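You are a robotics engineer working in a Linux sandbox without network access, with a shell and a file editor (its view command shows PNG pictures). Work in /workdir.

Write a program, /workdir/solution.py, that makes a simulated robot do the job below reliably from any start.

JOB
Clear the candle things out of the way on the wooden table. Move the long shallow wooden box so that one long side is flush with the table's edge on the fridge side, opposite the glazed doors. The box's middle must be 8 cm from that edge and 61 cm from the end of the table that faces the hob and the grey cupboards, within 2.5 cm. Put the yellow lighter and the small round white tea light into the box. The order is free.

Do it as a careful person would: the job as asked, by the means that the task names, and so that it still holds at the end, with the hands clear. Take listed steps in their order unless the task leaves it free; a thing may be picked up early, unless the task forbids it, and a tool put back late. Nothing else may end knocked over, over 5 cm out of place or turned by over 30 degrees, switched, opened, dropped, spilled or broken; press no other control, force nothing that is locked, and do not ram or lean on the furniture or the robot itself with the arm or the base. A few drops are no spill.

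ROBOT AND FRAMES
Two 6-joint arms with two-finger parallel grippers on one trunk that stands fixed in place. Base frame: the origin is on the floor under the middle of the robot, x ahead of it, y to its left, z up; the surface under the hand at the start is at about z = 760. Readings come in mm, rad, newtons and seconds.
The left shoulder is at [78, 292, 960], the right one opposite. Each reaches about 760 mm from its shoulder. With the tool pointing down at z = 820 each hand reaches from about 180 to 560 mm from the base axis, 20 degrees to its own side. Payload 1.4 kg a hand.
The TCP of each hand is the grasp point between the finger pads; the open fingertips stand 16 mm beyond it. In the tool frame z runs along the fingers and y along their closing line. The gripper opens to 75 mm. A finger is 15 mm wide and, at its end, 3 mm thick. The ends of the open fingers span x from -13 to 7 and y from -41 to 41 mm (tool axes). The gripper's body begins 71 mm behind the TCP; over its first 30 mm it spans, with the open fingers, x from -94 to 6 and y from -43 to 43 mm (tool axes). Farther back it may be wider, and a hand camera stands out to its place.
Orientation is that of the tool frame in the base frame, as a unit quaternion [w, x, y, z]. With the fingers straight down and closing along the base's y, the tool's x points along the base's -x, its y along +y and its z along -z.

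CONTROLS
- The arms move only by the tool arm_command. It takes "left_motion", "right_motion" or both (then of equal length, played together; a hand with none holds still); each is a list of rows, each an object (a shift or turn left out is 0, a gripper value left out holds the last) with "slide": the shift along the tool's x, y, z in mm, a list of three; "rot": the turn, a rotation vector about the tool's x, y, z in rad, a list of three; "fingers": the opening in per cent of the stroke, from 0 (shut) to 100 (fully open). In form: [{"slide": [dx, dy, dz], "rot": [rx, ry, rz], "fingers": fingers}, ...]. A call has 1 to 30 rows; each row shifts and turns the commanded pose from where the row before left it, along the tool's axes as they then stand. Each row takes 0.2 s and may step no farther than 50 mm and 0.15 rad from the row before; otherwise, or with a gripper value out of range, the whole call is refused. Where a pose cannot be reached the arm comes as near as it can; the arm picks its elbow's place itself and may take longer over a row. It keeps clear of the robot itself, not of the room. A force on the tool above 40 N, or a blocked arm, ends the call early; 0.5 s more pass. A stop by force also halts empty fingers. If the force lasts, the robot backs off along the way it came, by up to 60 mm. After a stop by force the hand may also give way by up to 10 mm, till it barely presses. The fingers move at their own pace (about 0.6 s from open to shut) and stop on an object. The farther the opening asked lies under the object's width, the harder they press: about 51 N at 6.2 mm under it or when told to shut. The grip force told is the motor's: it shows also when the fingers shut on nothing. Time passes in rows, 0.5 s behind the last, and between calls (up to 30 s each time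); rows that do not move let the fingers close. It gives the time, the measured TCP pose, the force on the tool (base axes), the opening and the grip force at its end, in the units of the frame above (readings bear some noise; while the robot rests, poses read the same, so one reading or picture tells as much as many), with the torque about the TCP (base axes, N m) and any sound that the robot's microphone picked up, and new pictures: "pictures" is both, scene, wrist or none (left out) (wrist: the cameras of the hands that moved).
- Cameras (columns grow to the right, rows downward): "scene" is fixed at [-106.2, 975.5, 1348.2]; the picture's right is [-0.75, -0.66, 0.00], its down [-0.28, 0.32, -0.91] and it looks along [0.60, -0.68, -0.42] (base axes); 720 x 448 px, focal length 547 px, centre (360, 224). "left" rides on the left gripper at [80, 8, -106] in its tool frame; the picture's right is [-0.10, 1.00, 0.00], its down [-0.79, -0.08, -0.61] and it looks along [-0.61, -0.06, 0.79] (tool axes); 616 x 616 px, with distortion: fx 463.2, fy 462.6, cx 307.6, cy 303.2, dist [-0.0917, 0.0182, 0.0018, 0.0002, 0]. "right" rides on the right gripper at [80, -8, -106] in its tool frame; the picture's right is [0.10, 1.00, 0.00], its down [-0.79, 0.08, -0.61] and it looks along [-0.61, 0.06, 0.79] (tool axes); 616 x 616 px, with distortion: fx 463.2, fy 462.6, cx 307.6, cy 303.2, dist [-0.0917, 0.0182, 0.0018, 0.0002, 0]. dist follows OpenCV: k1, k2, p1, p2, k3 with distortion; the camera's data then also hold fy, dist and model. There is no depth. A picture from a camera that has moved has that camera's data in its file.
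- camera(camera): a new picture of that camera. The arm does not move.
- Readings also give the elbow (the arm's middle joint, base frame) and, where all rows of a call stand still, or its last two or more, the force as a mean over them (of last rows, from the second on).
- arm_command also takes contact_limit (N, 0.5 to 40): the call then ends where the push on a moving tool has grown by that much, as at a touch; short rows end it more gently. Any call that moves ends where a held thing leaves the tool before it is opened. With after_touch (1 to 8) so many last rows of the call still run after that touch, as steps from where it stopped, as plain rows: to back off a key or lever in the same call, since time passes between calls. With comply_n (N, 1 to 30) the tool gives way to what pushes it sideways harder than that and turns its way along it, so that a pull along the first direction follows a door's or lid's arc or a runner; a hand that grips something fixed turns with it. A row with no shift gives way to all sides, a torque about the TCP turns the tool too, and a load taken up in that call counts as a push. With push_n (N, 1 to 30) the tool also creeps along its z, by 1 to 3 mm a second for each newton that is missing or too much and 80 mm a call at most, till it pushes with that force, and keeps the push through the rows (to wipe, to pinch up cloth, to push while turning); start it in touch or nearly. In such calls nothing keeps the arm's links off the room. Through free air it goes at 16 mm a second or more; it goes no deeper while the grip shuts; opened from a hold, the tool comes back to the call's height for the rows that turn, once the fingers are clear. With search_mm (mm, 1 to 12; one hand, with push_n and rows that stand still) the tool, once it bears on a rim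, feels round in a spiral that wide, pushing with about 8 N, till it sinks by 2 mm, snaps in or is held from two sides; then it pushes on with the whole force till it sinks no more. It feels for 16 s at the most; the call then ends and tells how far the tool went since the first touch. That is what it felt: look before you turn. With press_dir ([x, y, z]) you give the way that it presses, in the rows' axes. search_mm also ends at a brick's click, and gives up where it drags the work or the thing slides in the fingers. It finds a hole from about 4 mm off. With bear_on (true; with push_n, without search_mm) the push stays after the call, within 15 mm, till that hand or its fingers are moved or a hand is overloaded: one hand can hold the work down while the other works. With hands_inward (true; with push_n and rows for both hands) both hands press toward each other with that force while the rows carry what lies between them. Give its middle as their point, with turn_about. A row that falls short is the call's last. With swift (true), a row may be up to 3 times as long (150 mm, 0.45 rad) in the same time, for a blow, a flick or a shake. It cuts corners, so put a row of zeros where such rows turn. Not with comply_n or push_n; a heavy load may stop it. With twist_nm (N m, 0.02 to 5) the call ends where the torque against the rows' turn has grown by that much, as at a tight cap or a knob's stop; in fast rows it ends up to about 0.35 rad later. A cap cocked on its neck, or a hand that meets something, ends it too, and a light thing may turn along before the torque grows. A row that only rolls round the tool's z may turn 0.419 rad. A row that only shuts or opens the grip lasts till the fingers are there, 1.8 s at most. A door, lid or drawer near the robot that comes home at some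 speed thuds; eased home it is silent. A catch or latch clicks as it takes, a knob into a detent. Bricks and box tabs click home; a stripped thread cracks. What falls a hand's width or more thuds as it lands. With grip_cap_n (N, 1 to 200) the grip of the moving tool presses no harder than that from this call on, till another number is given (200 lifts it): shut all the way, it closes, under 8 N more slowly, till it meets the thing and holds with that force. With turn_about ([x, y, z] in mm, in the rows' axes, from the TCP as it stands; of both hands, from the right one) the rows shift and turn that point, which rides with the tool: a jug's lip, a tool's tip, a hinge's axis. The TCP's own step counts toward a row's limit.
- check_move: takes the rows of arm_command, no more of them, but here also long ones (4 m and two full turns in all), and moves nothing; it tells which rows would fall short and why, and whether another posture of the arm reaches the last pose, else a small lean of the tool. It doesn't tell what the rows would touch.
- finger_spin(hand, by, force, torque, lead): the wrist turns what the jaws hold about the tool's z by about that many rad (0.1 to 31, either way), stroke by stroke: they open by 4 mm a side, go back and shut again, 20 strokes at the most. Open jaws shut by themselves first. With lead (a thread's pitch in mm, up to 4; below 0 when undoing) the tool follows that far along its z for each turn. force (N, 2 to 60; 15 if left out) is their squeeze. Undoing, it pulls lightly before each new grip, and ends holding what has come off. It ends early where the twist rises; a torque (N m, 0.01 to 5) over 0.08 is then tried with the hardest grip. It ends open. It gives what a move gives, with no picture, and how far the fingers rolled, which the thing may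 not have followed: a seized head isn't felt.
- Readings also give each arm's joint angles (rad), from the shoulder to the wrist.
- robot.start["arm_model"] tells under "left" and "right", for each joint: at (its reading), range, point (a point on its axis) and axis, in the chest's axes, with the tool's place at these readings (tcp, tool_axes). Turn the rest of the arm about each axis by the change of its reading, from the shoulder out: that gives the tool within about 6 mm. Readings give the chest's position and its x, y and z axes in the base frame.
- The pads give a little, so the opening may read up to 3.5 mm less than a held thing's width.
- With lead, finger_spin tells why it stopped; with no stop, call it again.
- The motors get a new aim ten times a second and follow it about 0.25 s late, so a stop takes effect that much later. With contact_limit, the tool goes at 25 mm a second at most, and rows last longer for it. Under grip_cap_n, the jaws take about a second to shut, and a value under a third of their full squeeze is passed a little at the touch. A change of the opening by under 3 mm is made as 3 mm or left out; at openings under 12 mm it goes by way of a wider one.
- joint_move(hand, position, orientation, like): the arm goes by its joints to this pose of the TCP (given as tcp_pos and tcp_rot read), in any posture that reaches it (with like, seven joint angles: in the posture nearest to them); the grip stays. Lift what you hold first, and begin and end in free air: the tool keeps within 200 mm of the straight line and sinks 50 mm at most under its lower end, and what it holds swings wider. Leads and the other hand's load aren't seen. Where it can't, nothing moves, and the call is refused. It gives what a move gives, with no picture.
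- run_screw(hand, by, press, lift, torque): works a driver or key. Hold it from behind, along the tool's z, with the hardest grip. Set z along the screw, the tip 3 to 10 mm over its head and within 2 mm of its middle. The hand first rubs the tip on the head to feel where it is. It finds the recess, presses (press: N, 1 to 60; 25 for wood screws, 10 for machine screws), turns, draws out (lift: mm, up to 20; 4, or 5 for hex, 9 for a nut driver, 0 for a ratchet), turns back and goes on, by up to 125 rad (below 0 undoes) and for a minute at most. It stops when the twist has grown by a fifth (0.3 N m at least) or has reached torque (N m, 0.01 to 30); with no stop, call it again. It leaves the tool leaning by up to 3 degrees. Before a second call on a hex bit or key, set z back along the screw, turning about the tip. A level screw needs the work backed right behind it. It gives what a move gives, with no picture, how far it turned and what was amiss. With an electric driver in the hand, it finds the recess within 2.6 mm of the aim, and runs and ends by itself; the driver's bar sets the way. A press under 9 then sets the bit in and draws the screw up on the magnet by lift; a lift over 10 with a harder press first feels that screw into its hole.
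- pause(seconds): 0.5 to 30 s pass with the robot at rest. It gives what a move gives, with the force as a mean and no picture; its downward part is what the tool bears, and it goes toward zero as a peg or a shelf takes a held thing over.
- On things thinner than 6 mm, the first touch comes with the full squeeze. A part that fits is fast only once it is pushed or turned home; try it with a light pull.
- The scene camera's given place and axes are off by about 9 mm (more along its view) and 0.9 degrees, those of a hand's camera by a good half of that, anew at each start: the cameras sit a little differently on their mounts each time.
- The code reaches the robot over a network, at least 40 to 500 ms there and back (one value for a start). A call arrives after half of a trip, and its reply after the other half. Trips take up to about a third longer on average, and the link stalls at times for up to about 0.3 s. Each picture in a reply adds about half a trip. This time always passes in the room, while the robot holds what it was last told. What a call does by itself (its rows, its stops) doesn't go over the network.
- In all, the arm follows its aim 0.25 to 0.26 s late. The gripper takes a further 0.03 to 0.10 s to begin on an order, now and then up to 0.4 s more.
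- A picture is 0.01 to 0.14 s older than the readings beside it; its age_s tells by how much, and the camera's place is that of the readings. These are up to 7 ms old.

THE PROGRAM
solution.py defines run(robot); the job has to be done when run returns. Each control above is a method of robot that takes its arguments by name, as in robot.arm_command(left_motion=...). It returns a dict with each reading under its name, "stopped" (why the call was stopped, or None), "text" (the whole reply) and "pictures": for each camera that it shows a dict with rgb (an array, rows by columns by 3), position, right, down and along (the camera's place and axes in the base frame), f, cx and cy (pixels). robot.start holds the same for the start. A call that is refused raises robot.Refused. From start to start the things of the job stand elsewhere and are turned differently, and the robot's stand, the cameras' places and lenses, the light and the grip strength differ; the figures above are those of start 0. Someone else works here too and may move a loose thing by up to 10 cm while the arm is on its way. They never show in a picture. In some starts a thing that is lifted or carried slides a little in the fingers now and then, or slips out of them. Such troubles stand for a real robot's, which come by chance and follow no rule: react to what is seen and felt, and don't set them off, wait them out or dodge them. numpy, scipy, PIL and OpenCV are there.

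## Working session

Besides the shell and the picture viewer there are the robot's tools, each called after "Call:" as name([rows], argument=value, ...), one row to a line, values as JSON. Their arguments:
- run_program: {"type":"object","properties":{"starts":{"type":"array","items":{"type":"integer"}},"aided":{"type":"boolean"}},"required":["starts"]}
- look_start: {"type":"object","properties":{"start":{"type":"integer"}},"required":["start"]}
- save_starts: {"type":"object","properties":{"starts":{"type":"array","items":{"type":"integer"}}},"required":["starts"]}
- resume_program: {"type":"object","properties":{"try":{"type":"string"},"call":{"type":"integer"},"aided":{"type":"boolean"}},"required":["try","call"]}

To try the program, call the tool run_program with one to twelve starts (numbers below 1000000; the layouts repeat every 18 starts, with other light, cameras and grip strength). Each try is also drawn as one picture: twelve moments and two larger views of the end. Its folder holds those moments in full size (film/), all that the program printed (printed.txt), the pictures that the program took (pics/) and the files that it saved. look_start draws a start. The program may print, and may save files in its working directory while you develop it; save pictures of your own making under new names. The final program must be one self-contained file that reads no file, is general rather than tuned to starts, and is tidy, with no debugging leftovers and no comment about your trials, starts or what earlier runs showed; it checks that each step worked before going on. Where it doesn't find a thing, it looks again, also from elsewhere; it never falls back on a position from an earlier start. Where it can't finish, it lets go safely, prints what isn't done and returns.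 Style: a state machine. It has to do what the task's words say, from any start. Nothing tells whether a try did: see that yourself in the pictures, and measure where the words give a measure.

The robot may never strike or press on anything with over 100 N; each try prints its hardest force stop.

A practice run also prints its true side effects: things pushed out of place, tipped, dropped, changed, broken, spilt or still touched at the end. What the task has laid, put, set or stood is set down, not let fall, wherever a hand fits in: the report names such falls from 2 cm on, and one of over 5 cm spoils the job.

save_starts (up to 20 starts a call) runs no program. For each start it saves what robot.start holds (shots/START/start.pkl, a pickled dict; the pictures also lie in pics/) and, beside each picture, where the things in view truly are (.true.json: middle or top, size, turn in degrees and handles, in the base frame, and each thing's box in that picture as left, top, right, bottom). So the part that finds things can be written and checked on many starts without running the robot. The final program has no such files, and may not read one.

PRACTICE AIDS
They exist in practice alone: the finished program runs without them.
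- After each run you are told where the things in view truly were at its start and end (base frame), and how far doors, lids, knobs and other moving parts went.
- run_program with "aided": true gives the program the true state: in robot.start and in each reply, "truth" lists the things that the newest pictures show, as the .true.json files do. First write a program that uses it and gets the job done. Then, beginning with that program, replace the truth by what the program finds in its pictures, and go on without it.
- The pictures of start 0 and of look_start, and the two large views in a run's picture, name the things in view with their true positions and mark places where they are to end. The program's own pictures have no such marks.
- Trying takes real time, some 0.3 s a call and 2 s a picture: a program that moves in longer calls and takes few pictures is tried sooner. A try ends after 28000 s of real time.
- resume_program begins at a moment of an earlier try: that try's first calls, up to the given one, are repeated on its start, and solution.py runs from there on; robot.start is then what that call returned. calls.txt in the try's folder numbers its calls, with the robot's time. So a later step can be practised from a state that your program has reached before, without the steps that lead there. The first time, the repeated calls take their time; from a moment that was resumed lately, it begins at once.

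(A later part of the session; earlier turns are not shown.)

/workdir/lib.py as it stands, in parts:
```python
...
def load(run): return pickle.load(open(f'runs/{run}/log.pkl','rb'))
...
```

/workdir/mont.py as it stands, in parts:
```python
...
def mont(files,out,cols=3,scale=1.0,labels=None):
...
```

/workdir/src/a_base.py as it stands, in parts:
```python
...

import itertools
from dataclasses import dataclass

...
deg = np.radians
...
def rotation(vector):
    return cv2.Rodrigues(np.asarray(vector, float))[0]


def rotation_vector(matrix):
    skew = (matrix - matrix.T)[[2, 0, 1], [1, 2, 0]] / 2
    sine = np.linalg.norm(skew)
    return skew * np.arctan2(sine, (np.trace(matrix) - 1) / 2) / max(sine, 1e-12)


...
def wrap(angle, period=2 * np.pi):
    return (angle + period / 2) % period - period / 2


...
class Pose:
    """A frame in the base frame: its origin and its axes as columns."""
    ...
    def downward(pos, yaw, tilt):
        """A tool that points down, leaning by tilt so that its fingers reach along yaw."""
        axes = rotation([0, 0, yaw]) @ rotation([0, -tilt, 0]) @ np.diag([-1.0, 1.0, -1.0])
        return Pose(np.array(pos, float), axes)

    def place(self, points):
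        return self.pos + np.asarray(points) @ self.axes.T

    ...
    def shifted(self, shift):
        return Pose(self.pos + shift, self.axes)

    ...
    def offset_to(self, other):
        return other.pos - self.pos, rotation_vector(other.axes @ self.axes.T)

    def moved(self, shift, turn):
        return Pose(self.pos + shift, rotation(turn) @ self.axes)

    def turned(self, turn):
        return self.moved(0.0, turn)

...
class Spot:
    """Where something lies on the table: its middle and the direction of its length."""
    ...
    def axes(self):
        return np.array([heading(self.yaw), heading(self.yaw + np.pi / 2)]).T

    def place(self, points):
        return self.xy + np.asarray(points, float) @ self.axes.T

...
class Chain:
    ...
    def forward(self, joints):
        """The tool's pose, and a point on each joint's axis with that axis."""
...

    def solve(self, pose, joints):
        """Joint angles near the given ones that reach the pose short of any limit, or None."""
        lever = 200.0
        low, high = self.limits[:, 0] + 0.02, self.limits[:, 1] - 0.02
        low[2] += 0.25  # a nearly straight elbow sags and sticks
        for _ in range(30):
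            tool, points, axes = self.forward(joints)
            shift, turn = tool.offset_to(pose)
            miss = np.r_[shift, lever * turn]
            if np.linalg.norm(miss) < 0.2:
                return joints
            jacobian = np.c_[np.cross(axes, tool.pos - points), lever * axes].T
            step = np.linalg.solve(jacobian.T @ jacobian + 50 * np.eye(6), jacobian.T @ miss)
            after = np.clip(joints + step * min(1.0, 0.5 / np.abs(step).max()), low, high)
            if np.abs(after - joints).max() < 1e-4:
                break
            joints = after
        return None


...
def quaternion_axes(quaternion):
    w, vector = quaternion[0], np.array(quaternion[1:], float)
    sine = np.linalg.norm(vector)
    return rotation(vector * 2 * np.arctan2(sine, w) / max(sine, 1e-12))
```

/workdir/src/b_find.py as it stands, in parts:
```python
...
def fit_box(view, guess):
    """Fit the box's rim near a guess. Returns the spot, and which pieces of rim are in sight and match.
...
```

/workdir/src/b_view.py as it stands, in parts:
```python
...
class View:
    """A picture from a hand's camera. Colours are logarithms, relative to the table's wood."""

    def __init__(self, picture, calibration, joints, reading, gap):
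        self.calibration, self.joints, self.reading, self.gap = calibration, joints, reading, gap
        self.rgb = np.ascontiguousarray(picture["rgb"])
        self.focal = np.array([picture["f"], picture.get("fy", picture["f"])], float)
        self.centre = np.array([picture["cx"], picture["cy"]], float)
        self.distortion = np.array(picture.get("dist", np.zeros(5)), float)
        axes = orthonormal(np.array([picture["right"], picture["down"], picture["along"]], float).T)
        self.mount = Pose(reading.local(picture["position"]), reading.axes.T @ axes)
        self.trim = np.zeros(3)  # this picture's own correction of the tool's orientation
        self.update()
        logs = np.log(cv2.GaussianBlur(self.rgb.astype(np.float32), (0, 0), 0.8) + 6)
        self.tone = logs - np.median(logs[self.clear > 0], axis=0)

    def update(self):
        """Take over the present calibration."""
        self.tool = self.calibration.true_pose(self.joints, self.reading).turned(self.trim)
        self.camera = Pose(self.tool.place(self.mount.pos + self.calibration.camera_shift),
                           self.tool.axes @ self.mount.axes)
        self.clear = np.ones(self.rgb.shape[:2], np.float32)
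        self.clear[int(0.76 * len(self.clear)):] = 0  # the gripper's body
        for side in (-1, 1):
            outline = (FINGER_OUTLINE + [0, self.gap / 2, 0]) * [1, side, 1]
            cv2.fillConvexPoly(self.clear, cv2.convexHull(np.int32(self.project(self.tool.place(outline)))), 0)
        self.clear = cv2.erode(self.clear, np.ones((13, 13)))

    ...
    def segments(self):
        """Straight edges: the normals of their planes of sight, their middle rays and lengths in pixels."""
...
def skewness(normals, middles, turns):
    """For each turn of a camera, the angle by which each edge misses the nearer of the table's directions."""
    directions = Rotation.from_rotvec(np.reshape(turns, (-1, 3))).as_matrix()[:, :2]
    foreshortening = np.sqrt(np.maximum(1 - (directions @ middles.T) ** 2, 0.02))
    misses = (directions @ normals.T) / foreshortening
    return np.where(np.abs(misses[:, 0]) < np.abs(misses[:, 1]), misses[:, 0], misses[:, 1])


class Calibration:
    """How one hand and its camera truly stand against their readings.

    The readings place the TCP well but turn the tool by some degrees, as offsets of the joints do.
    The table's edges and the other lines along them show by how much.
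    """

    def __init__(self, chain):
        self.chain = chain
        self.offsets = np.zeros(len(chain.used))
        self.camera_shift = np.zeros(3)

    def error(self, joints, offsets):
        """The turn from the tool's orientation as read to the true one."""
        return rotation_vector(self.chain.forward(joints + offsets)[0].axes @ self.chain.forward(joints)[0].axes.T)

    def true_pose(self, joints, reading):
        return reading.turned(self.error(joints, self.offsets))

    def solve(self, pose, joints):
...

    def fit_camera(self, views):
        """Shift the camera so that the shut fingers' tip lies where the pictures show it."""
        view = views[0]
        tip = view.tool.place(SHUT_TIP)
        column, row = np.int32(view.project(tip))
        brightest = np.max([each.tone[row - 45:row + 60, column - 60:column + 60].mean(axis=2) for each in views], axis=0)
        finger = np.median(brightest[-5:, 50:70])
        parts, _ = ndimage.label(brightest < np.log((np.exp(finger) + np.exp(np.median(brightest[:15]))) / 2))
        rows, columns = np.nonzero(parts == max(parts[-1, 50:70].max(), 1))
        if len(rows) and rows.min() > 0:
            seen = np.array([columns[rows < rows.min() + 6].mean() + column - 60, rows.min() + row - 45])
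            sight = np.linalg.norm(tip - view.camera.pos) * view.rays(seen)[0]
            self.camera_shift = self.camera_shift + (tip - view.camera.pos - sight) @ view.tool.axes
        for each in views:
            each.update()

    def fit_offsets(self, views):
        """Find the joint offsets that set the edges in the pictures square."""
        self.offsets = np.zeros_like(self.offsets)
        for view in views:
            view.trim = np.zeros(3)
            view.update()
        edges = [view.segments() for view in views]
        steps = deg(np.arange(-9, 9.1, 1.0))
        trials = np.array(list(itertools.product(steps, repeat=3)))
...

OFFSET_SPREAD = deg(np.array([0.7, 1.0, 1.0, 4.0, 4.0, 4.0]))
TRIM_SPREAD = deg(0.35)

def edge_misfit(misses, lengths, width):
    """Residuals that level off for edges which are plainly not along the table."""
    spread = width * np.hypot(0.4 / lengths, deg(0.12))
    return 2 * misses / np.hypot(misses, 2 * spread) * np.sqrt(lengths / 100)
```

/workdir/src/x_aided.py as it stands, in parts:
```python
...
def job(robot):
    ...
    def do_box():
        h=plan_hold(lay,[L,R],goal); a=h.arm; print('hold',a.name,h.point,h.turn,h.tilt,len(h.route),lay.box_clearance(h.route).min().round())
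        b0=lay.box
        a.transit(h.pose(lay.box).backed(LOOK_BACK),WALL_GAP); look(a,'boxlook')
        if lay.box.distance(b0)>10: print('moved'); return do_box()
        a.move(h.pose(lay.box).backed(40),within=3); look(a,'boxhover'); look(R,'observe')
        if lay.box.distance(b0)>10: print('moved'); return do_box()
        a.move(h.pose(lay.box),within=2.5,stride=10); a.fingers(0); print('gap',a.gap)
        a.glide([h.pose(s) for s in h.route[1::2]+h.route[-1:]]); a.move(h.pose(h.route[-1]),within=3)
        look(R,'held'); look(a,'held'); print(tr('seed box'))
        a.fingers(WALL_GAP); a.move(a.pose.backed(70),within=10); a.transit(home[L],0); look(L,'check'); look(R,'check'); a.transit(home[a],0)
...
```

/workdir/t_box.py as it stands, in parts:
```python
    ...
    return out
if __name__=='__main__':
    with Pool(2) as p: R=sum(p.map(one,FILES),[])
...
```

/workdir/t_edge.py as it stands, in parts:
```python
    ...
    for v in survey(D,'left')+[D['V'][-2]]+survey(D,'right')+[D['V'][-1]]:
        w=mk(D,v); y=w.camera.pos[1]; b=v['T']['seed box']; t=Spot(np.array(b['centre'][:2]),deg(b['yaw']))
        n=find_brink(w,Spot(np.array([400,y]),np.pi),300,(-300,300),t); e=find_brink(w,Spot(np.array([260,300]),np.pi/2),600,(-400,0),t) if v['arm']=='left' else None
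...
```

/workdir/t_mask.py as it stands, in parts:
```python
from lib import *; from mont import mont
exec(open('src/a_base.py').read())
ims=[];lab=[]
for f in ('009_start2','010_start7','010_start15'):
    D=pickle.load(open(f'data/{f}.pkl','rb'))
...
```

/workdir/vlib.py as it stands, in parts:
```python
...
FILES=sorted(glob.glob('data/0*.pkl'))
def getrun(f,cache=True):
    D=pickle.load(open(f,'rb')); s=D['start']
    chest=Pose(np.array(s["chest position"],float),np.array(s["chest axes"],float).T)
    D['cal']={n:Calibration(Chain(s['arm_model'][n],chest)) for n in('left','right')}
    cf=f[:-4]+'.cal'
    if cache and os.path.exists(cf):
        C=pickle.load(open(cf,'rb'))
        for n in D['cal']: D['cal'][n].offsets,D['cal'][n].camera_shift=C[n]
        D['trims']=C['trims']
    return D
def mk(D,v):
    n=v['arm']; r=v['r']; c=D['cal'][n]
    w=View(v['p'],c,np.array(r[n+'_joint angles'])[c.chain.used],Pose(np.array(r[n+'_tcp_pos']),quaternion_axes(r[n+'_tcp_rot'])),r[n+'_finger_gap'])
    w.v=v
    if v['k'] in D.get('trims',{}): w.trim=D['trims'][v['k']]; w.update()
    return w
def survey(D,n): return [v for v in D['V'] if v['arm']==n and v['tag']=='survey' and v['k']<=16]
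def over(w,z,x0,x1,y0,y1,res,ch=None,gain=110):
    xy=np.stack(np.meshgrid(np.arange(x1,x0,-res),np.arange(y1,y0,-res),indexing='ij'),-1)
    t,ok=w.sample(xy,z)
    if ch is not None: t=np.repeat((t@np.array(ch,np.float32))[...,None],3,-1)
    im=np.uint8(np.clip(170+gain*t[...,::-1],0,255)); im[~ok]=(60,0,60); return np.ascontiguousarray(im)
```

View /workdir/pics/m.png

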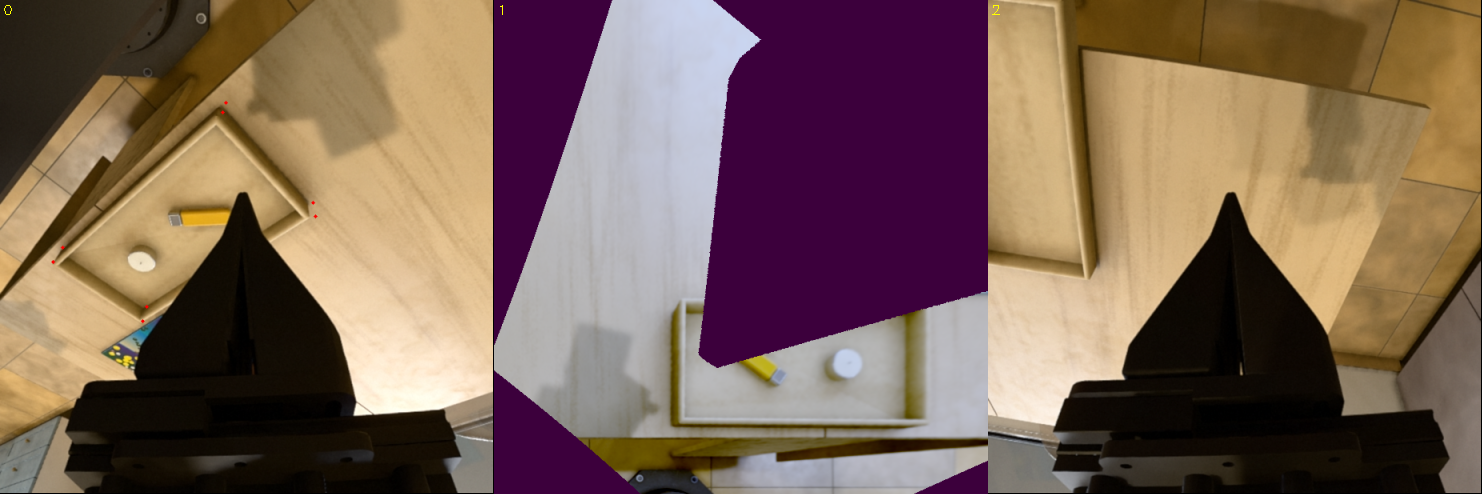

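```bash
cd /workdir && cat > t_pos.py <<'E'
from vlib import *
from multiprocessing import Pool
def trimfit(w):
    n,m,l=w.segments(); t=np.zeros(3); e=w.calibration.error(w.joints,w.calibration.offsets)
    if len(l)<5: return
    t0=w.trim.copy()
    for width in(4,2,1):
        t=optimize.least_squares(lambda t:np.r_[(t+t0)/deg(.5),edge_misfit(skewness(n,m,t)[0],l,width)],t,x_scale=.01,max_nfev=12).x
    w.trim=t0+t; w.update()
def one(f):
    D=getrun(f); out=[]
    for v in D['V']:
        if v['tag'].split()[0] not in('survey','check','boxlook','boxhover','start','held'): continue
        w=mk(D,v); b=v['T']['seed box']; t=Spot(np.array(b['centre'][:2]),deg(b['yaw']))
        if b['centre'][2]>776: continue
        if v['k'] not in D['trims']: trimfit(w)
        r=fit_box(w,t); m=r[2]
        if m[:4].any() and m[4:8].any() and m[8:].any() and m.sum()>=5:
            c=w.calibration; q=w.joints; H=w.camera.pos[2]-790
            err=-np.r_[r[0].xy-t.xy,r[3]*H]
            tool,P,A=c.chain.forward(q)
            out.append(dict(run=f[5:-4],arm=v['arm'],k=v['k'],tag=v['tag'],err=err,q=q,off=c.offsets,dfk=c.chain.forward(q+c.offsets)[0].pos-tool.pos,J=np.cross(A,tool.pos-P),A=A,pos=tool.pos,axes=w.tool.axes,trim=w.trim,n=m.sum(),dyaw=wrap(r[0].yaw-t.yaw,np.pi)))
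    return out
if __name__=='__main__':
    with Pool(2) as p: R=sum(p.map(one,FILES),[])
    pickle.dump(R,open('data/pos.pk','wb'))
    for r in R:
        if r['arm']=='left' and r['run'] in('010_start6','010_start15','011_start14','010_start13'): print(r['run'],r['k'],r['tag'].ljust(8),r['pos'].round(),'q1',round(np.degrees(r['q'][0])),'err',r['err'],'dfk',r['dfk'],'trim',np.degrees(r['trim']),r['n'])
E
OMP_NUM_THREADS=1 python t_pos.py
```

```text
010_start13 8 survey   [ 230.  180. 1020.] q1 32 err [ 1.5  5.3 -5.3] dfk [-9.6  1.3  0.5] trim [-0.1  0.3 -0. ] 8
010_start13 10 survey   [ 317.  232. 1080.] q1 14 err [-2.7  0.1 -4.3] dfk [-10.1  -1.3  -2.7] trim [ 0.2  0.1 -0.2] 6
010_start13 12 survey   [ 234.  330. 1026.] q1 -9 err [ 3.9 -2.3 -3.9] dfk [-8.8 -5.7  0.3] trim [ 0.  -0.1 -0.2] 9
010_start13 16 survey   [ 249.  308. 1039.] q1 2 err [ 0.4 -3.5 -6.7] dfk [-10.5  -3.6  -0.4] trim [ 0.  -0.   0.1] 9
010_start13 18 boxlook  [403. 136. 900.] q1 23 err [-5.7  2.3 -3.5] dfk [-9.6  0.6  0.8] trim [-0.3  0.3  0.1] 5
010_start15 10 survey   [ 316.  230. 1078.] q1 15 err [-3.8  4.6 -5.3] dfk [-14.4  -1.8  -3.6] trim [ 0.2  0.2 -0.2] 10
010_start15 12 survey   [ 232.  329. 1026.] q1 -9 err [-0.1 -3.9  4. ] dfk [-12.6  -7.8   0.7] trim [ 0.1 -0.2 -0.1] 8
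010_start15 16 survey   [ 250.  258. 1038.] q1 15 err [-2.3  4.8  0.3] dfk [-15.   -1.8  -0.1] trim [ 0.2 -0.1  0.3] 5
010_start15 18 boxlook  [475. 193. 901.] q1 13 err [-2.5  4.5  0.3] dfk [-14.4  -1.4   1. ] trim [ 0.3  0.  -0. ] 7
010_start15 56 check    [ 253.  255. 1039.] q1 16 err [-3.5  3.6 -1.3] dfk [-15.   -1.7  -0.1] trim [ 0.1 -0.2 -0.1] 10
010_start15 99 check    [ 251.  255. 1039.] q1 16 err [-4.   4.2 -2.5] dfk [-15.   -1.7  -0.1] trim [-0.  -0.3  0. ] 10
010_start15 143 check    [ 250.  255. 1038.] q1 16 err [-4.1  3.8 -1.9] dfk [-15.   -1.7  -0.1] trim [ 0.1 -0.2  0.1] 10
010_start6 0 start    [294. 161. 979.] q1 27 err [-0.8 13.1  2.8] dfk [-18.3   7.8   2.1] trim [ 0.5 -0.4  0.1] 8
010_start6 10 survey   [ 317.  231. 1078.] q1 14 err [-6.5  8.  -3.5] dfk [-18.6   3.5  -5.1] trim [ 0.2 -0.1  0.1] 7
010_start6 12 survey   [ 232.  329. 1025.] q1 -9 err [-1.   0.2  1.5] dfk [-18.9  -4.6   1.1] trim [-0.1  0.1 -0.2] 9
010_start6 16 survey   [ 249.  258. 1039.] q1 15 err [-1.   9.5 -0.9] dfk [-18.9   3.5   0.2] trim [-0.1 -0.1  0.2] 9
010_start6 18 boxlook  [362. 114. 900.] q1 28 err [ 0.9 15.8  1.4] dfk [-18.5   9.    1.7] trim [ 0.1 -0.3  0.2] 6
011_start14 0 start    [320. 233. 981.] q1 12 err [ 0.7  5.5 -1.5] dfk [-13.4   3.6   1.1] trim [0.  0.3 0.2] 8
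011_start14 2 survey   [ 244.  441. 1024.] q1 -35 err [ 2.5 -8.8  1.6] dfk [-12.4  -8.    0.4] trim [-0.1  0.   0. ] 9
011_start14 8 survey   [ 233.  180. 1021.] q1 31 err [-0.1 10.  -2.1] dfk [-11.3   7.4   0.4] trim [0.1 0.1 0.2] 9
011_start14 10 survey   [ 319.  230. 1080.] q1 14 err [-4.9  4.2 -5.8] dfk [-13.3   4.1  -4. ] trim [ 0.2 -0.   0. ] 7
011_start14 12 survey   [ 232.  329. 1026.] q1 -9 err [-0.6 -3.5 -1.8] dfk [-14.1  -2.1   0.7] trim [ 0.   0.  -0.1] 7
011_start14 16 survey   [ 257.  357. 1029.] q1 -12 err [-3.2 -4.3 -3.7] dfk [-15.2  -2.4  -0.3] trim [-0.1 -0.2 -0.1] 10
011_start14 18 boxlook  [389. 185. 901.] q1 17 err [-2.1  7.3  0.2] dfk [-13.2   5.2   0.8] trim [0.1 0.3 0.2] 6
011_start14 26 boxlook  [469. 201. 901.] q1 12 err [-4.1  4.9 -0.3] dfk [-13.5   4.5   0.6] trim [ 0.   0.4 -0.1] 6
011_start14 52 check    [ 262.  358. 1030.] q1 -12 err [ 5.9 -0.9 -4.4] dfk [-15.2  -2.4  -0.6] trim [-0.2 -0.3 -2.2] 10
011_start14 93 check    [ 260.  357. 1028.] q1 -12 err [-3.2 -4.5 -0.7] dfk [-15.2  -2.4  -0.4] trim [ 0.2 -0.3 -0.1] 9
011_start14 131 check    [ 260.  358. 1029.] q1 -12 err [-4.4 -4.4 -1.2] dfk [-15.2  -2.4  -0.4] trim [ 0.1 -0.4 -0. ] 9
```

```bash
cd /workdir && python - <<'E'
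import os; os.chdir('/workdir')
exec(open('vlib.py').read())
R=[r for r in pickle.load(open('data/pos.pk','rb')) if np.linalg.norm(r['trim'])<deg(.9) and r['n']>=6]
for arm in('left','right'):
    runs=sorted({r['run'] for r in R}); X=[];Y=[];res0=[];res1=[]
    for s in runs:
        S=[r for r in R if r['run']==s and r['arm']==arm]
        if not S: continue
        e=np.array([r['err'] for r in S]); d=np.array([r['dfk'] for r in S]); o=S[0]['off']
        res0+=list(e-e.mean(0)); res1+=list(e-d-(e-d).mean(0))
        X.append([o[0],o[1:4].sum(),o[4],o[5],1]); Y.append(np.median(e-d,0))
    X=np.array(X);Y=np.array(Y); B=np.linalg.lstsq(X[:,1:],Y,rcond=None)[0]
    print(arm,'within-run std B',np.std(res0,0),'A+const',np.std(res1,0)); print(-B); print('resid',(Y-X[:,1:]@B).std(0))
    c=getrun(FILES[0])['cal'][arm].chain; print('rest',np.degrees(c.rest),c.tool.pos,c.points[0])
    q=c.solve(Pose.downward([330,c.points[0][1],900],0,0),c.rest); t,P,A=c.forward(q); print(np.cross(A,t.pos-P)[3:])
    for r in R:
        if r['arm']==arm and r['run']=='010_start6': print(r['k'],r['tag'],r['pos'].round(),np.degrees(r['q']).round(),r['err']-r['dfk'])
E
```

```text
left within-run std B [1.9 3.3 2.2] A+const [1.9 1.9 2. ]
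[[-235.1   -4.6   21.4]
 [  31.7  117.6  -45.1]
 [   7.9  -34.    -4.8]
 [   1.8   -0.2    0.4]]
resid [2.  1.7 3. ]
rest [27.2  8.8 94.8 76.2 90.4 27.1] [295.4 157.6 981. ] [ 59.9 300.  919. ]
[[-240.3   -0.    44. ]
 [  -0.   166.3   -0.1]
 [   0.1  -44.    -0. ]]
0 start [294. 161. 979.] [27.  8. 96. 76. 90. 27.] [17.6  5.3  0.7]
10 survey [ 317.  231. 1078.] [ 14.  -7.  88.  78.  86. -10.] [12.   4.4  1.6]
12 survey [ 232.  329. 1025.] [ -9. -14. 106.  84.  90.  -4.] [17.9  4.7  0.4]
16 survey [ 249.  258. 1039.] [ 15. -12. 100.  85.  88. -19.] [17.9  6.  -1.1]
18 boxlook [362. 114. 900.] [28. 28. 88. 64. 90. 28.] [19.4  6.8 -0.3]
right within-run std B [1.6 1.7 1.4] A+const [1.2 1.5 1.6]
[[-210.9   29.4   -1.8]
 [ -31.2 -104.8   78.9]
 [ -45.1   32.2   13.6]
 [   1.6   -4.1    0.6]]
resid [1.3 1.7 2.3]
rest [32.1 17.2 84.2 78.2 89.4 31.9] [ 312.9 -112.1  982.1] [  59.9 -300.   919. ]
[[-240.2    0.    44. ]
 [  -0.  -166.3   -0. ]
 [   0.1   44.    -0. ]]
4 survey [ 231.  -60. 1006.] [50. 10. 88. 80. 92. 45.] [ 6.6  1.3 -1.8]
93 check [ 271. -262. 1039.] [ 13.  -9.  98.  84.  86. -29.] [-1.7  2.6  7.3]
```

```bash
cd /workdir && python - <<'E'
import os; os.chdir('/workdir')
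exec(open('vlib.py').read())
for f in FILES[::3]:
    D=getrun(f); E=[]
    for v in D['V']:
        n=v['arm']; c=D['cal'][n].chain; r=v['r']
        s,t=c.forward(np.array(r[n+'_joint angles'])[c.used])[0].offset_to(Pose(np.array(r[n+'_tcp_pos']),quaternion_axes(r[n+'_tcp_rot'])))
        E.append(np.r_[s,np.degrees(t)])
    print(np.abs(E).max(0).round(2).tolist(), r['chest position'],D['start']['chest position'])
print(D['start']['arm_model']['left'])
E
```

```text
[0.77, 0.66, 0.94, 0.1, 0.14, 0.15] [-0.1, -0.0, 959.9] [-0.1, -0.0, 959.9]
[0.47, 0.71, 0.55, 0.11, 0.15, 0.19] [-0.0, -0.1, 960.0] [-0.0, -0.1, 960.0]
[0.5, 0.57, 0.8, 0.15, 0.23, 0.13] [-0.1, 0.1, 960.0] [-0.1, 0.1, 960.0]
[0.69, 0.68, 0.59, 0.14, 0.19, 0.11] [0.1, -0.0, 959.9] [0.1, -0.0, 959.9]
[0.93, 0.83, 0.7, 0.14, 0.14, 0.21] [-0.2, -0.1, 960.0] [-0.2, -0.1, 960.0]
[0.71, 0.57, 0.82, 0.15, 0.15, 0.15] [0.1, -0.0, 959.9] [0.1, -0.0, 959.9]
{'at': [-0.79762, 0.0658, 0.0, 1.75702, 1.31319, 1.58144, -0.79587], 'range': [[-2.58309, 3.01942], [-1.53589, 2.05949], [0.0, 0.0], [0.03491, 3.05433], [-1.53589, 1.53589], [0.03491, 3.10669], [-2.05949, 2.05949]], 'point': [[60.0, 300.0, -40.9], [74.0, 314.3, 0.0], [74.0, 314.3, 0.0], [86.1, 326.7, 263.4], [262.2, 507.2, 260.4], [290.1, 535.8, 186.7], [262.4, 508.0, 151.1]], 'axis': [[0.0, 0.0, -1.0], [-0.7157, 0.6984, 0.0], [0.0, 0.0, 0.0], [-0.7157, 0.6984, 0.0], [-0.7157, 0.6984, 0.0], [0.6984, 0.7157, 0.0056], [0.0037, -0.0114, 0.9999]], 'slides': [False, False, False, False, False, False, False], 'tcp': [217.9, 509.4, 20.3], 'tool_axes': [[-1.0, -0.0018, 0.0037], [-0.0018, 0.9999, 0.0114], [-0.0037, 0.0114, -0.9999]]}
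```

```bash
cd /workdir && python - <<'E'
s=open('src/a_base.py').read()
s=s.replace("import itertools\n","import copy\nimport itertools\n")
s=s.replace('''    def solve(self, pose, joints):
        """Joint angles near''','''    def with_offsets(self, offsets, anchor):
        """This arm with its joints off their readings, but its TCP as read at the anchor's angles."""
        twin = copy.copy(self)
        twin.rest = self.rest - offsets
        shift = self.forward(anchor)[0].pos - twin.forward(anchor)[0].pos
        twin.points, twin.tool = self.points + shift, self.tool.shifted(shift)
        return twin

    def solve(self, pose, joints):
        """Joint angles near''')
open('src/a_base.py','w').write(s)
s=open('src/b_view.py').read()
s=s.replace('''    def __init__(self, picture, calibration, joints, reading, gap):
        self.calibration, self.joints, self.reading, self.gap = calibration, joints, reading, gap
''','''    def __init__(self, picture, calibration, joints, gap):
        self.calibration, self.joints, self.gap = calibration, joints, gap
''')
s=s.replace('''        self.mount = Pose(reading''','''        reading = calibration.nominal.forward(joints)[0]
        self.mount = Pose(reading''')
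s=s.replace('''        self.trim = np.zeros(3)  # this picture's own correction of the tool's orientation
''','')
s=s.replace('''        self.tool = self.calibration.true_pose(self.joints, self.reading).turned(self.trim)
        self.camera = Pose(self.tool.place(self.mount.pos + self.calibration.camera_shift),
                           self.tool.axes @ self.mount.axes)
''','''        self.tool = self.calibration.chain.forward(self.joints)[0]
        mount = self.mount.moved(self.calibration.camera_shift, self.calibration.camera_turn)
        self.camera = Pose(self.tool.place(mount.pos), self.tool.axes @ mount.axes)
''')
a=s.index('class Calibration'); b=s.index('    def fit_camera')
s=s[:a]+'''class Calibration:
    """How one hand and its camera truly stand against their readings.

    The wrist's joints are off by some degrees; the table's edges, and other lines along them, show
    by how much. The camera sits some millimetres off its place; its view of the fingertips shows that.
    """

    def __init__(self, chain):
        self.nominal = self.chain = chain
        self.camera_shift, self.camera_turn = np.zeros(3), np.zeros(3)

'''+s[b:]
a=s.index('    def fit_offsets'); b=s.index('OFFSET_SPREAD = ')
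s=s[:a]+'''    def fit_wrist(self, views):
        """Find the wrist's offsets that set the edges in the pictures square."""
        edges = [view.segments() for view in views]
        trials = deg(np.array(list(itertools.product(np.arange(-9.0, 9.1), repeat=3))))
        votes = 0.0
        for view, (normals, middles, lengths) in zip(views, edges):
            misses = skewness(normals, middles, trials @ self.chain.forward(view.joints)[2][3:])
            votes = votes + np.exp(-(misses / deg(1.5)) ** 2) @ lengths

        def misfit(values, width):
            offsets, camera_turn, wobbles = np.r_[0, 0, 0, values[:3]], values[3:6], values[6:].reshape(-1, 3)
            parts = [values[:3] / deg(4), camera_turn / deg(MOUNT), wobbles.ravel() / deg(WOB)]
            for view, wobble, (normals, middles, lengths) in zip(views, wobbles, edges):
                tool = self.nominal.forward(view.joints + offsets)[0].turned(wobble)
                turn = rotation_vector(tool.axes @ rotation(camera_turn) @ view.mount.axes @ view.camera.axes.T)
                parts.append(edge_misfit(skewness(normals, middles, turn)[0], lengths, width))
            return np.concatenate(parts)

        values = np.r_[trials[np.argmax(votes)], np.zeros(3 + 3 * len(views))]
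        for width in (4.0, 2.0, 1.0):
            values = optimize.least_squares(misfit, values, args=(width,), x_scale=0.01, max_nfev=12).x
        ahead = Pose.downward([330.0, self.nominal.points[0][1], 900.0], 0.0, 0.0)
        self.chain = self.nominal.with_offsets(np.r_[0, 0, 0, values[:3]], self.nominal.solve(ahead, self.nominal.rest))
        self.camera_turn = values[3:6]
        self.values = values
        for view in views:
            view.update()


MOUNT, WOB = 0.4, 0.2
'''+s[s.index('\n\ndef edge_misfit'):]
open('src/b_view.py','w').write(s)
s=open('vlib.py').read()
a=s.index("    if cache and"); b=s.index("def survey")
s=s[:a]+'''    if cache and os.path.exists(cf):
        C=pickle.load(open(cf,'rb'))
        for n,c in D['cal'].items():
            off,c.camera_shift,c.camera_turn=C[n]
            c.chain=c.nominal.with_offsets(off,c.nominal.solve(Pose.downward([330.0,c.nominal.points[0][1],900.0],0.0,0.0),c.nominal.rest))
    return D
def mk(D,v):
    n=v['arm']; r=v['r']; c=D['cal'][n]
    w=View(v['p'],c,np.array(r[n+'_joint angles'])[c.chain.used],r[n+'_finger_gap']); w.v=v
    return w
def tspot(v,n): b=v['T'][n]; return Spot(np.array(b['centre'][:2]),deg(b['yaw']))
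'''+s[b:]
open('vlib.py','w').write(s)
E
cat > t_cal.py <<'E'
from vlib import *
from multiprocessing import Pool
def one(f):
    D=getrun(f,False); C={}; out=[]; E=[]
    for n,c in D['cal'].items():
        W=[mk(D,v) for v in survey(D,n)]; c.fit_wrist(W); c.fit_camera(W)
        C[n]=(np.r_[0,0,0,c.values[:3]],c.camera_shift,c.camera_turn)
        out.append(f"{f[5:-4]:12s} {n[0]} {c.camera_shift} {np.degrees(c.values[:3])} {np.degrees(c.camera_turn)} wob {np.degrees(np.linalg.norm(c.values[6:].reshape(-1,3),axis=1))}")
        for v in D['V']:
            if v['arm']!=n or v['tag'].split()[0] not in('survey','check','boxlook','start') or v['T']['seed box']['centre'][2]>776: continue
            w=mk(D,v); t=tspot(v,'seed box'); r=fit_box(w,t); m=r[2]
            if m[:4].any() and m[4:8].any() and m[8:].any() and m.sum()>=6: E.append((n,v['k'],v['tag'],np.r_[r[0].xy-t.xy,r[3]*(w.camera.pos[2]-790),np.degrees(wrap(r[0].yaw-t.yaw,np.pi))]))
    pickle.dump(C,open(f[:-4]+'.cal','wb')); return '\n'.join(out),C,E
if __name__=='__main__':
    with Pool(2) as p: R=p.map(one,FILES)
    for o,C,E in R[:4]: print(o)
    np.set_printoptions(precision=2)
    for n in('left','right'):
        A=[np.array([e[3] for e in E if e[0]==n]) for o,C,E in R]; A=[a for a in A if len(a)]
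        print(n,'mean',np.vstack(A).mean(0),'std',np.vstack(A).std(0),'within',np.vstack([a-a.mean(0) for a in A]).std(0),'max',np.abs(np.vstack(A)).max(0))
    for k in(0,1,2,8,10,12,16): print(k,np.mean([e[3] for o,C,E in R for e in E if e[0]=='left' and e[1]==k]or[0],0))
E
OMP_NUM_THREADS=1 python t_cal.py
```

```text
009_start2   l [-2.8  6.2 -1. ] [ 0.  -1.1 -5.4] [-0.4 -0.4  0.1] wob [0.3 0.2 0.3 0.1 0.2]
009_start2   r [-0.7  1.5 -0.5] [ 2.1  3.6 -3.2] [-0.1 -0.5 -0. ] wob [0.2 0.2 0.1]
009_start3   l [0.5 0.2 0.3] [ 0.7  3.2 -3.1] [ 0.3 -0.   0. ] wob [0.2 0.1 0.1 0.1 0.2]
009_start3   r [4.1 4.7 2.3] [ 0.1 -0.1 -3.2] [ 0.1 -0.2 -0. ] wob [0.2 0.2 0.1]
009_start4   l [-0.   3.1  0.2] [ 1.5 -1.5 -0.9] [-0.2  0.1  0. ] wob [0.1 0.1 0.3 0.2 0.2]
009_start4   r [ 2.5 -3.5  1.8] [ 3.1  0.8 -0.6] [-0.  -0.3 -0. ] wob [0.2 0.3 0.1]
009_start5   l [1.7 2.5 1.2] [0.  0.4 2.2] [-0.3 -0.3 -0. ] wob [0.3 0.1 0.3 0.1 0.1]
009_start5   r [-3.5  2.1 -2.2] [-3.6 -0.2 -0.7] [ 0.1 -0.5 -0. ] wob [0.2 0.2 0.1]
left mean [ 1.41 -0.74  0.19 -0.11] std [2.78 2.68 3.5  0.38] within [1.49 2.09 1.81 0.35] max [8.58 6.55 9.67 1.05]
right mean [ 1.17 -4.26  2.54 -0.15] std [2.4  2.4  3.32 0.32] within [1.25 1.68 1.22 0.24] max [8.22 8.49 9.43 0.78]
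0 [-1.42 -2.46  1.88 -0.16]
1 0.0
2 [ 0.09  0.47 -3.95  0.43]
8 [ 0.71 -3.1   0.8  -0.12]
10 [ 1.6  -0.88  1.86  0.06]
12 [ 0.56  0.36 -1.64  0.11]
16 [ 1.1  -0.14  0.93  0.05]
```

```bash
cd /workdir && python - <<'E'
import os; os.chdir('/workdir')
exec(open('vlib.py').read())
ims=[];lab=[]
for f in ('010_start7','009_start2','010_start15','011_start17'):
  D=getrun(f'data/{f}.pkl'); V=D['V']
  for n in('tea light','lighter'):
    sel=[survey(D,'right')[1],survey(D,'left')[2],survey(D,'right')[2]]+[v for v in V if v['tag'] in('look '+n,'hover '+n,'down '+n,'lifted '+n,'set '+n)][-6:]+[V[-2],V[-1]]
    for v in sel:
        w=mk(D,v); s=tspot(v,n); z=v['T'][n]['foot_top_z'][1]
        im=over(w,z,s.xy[0]-60,s.xy[0]+60,s.xy[1]-60,s.xy[1]+60,.86,gain=90); cv2.circle(im,(70,70),1,(0,0,255),-1)
        ims.append(im); lab.append(v['tag'][:6]+' '+v['arm'][0])
mont(ims,'pics/m.png',11,1,lab)
E
```

```text
(no output)
```

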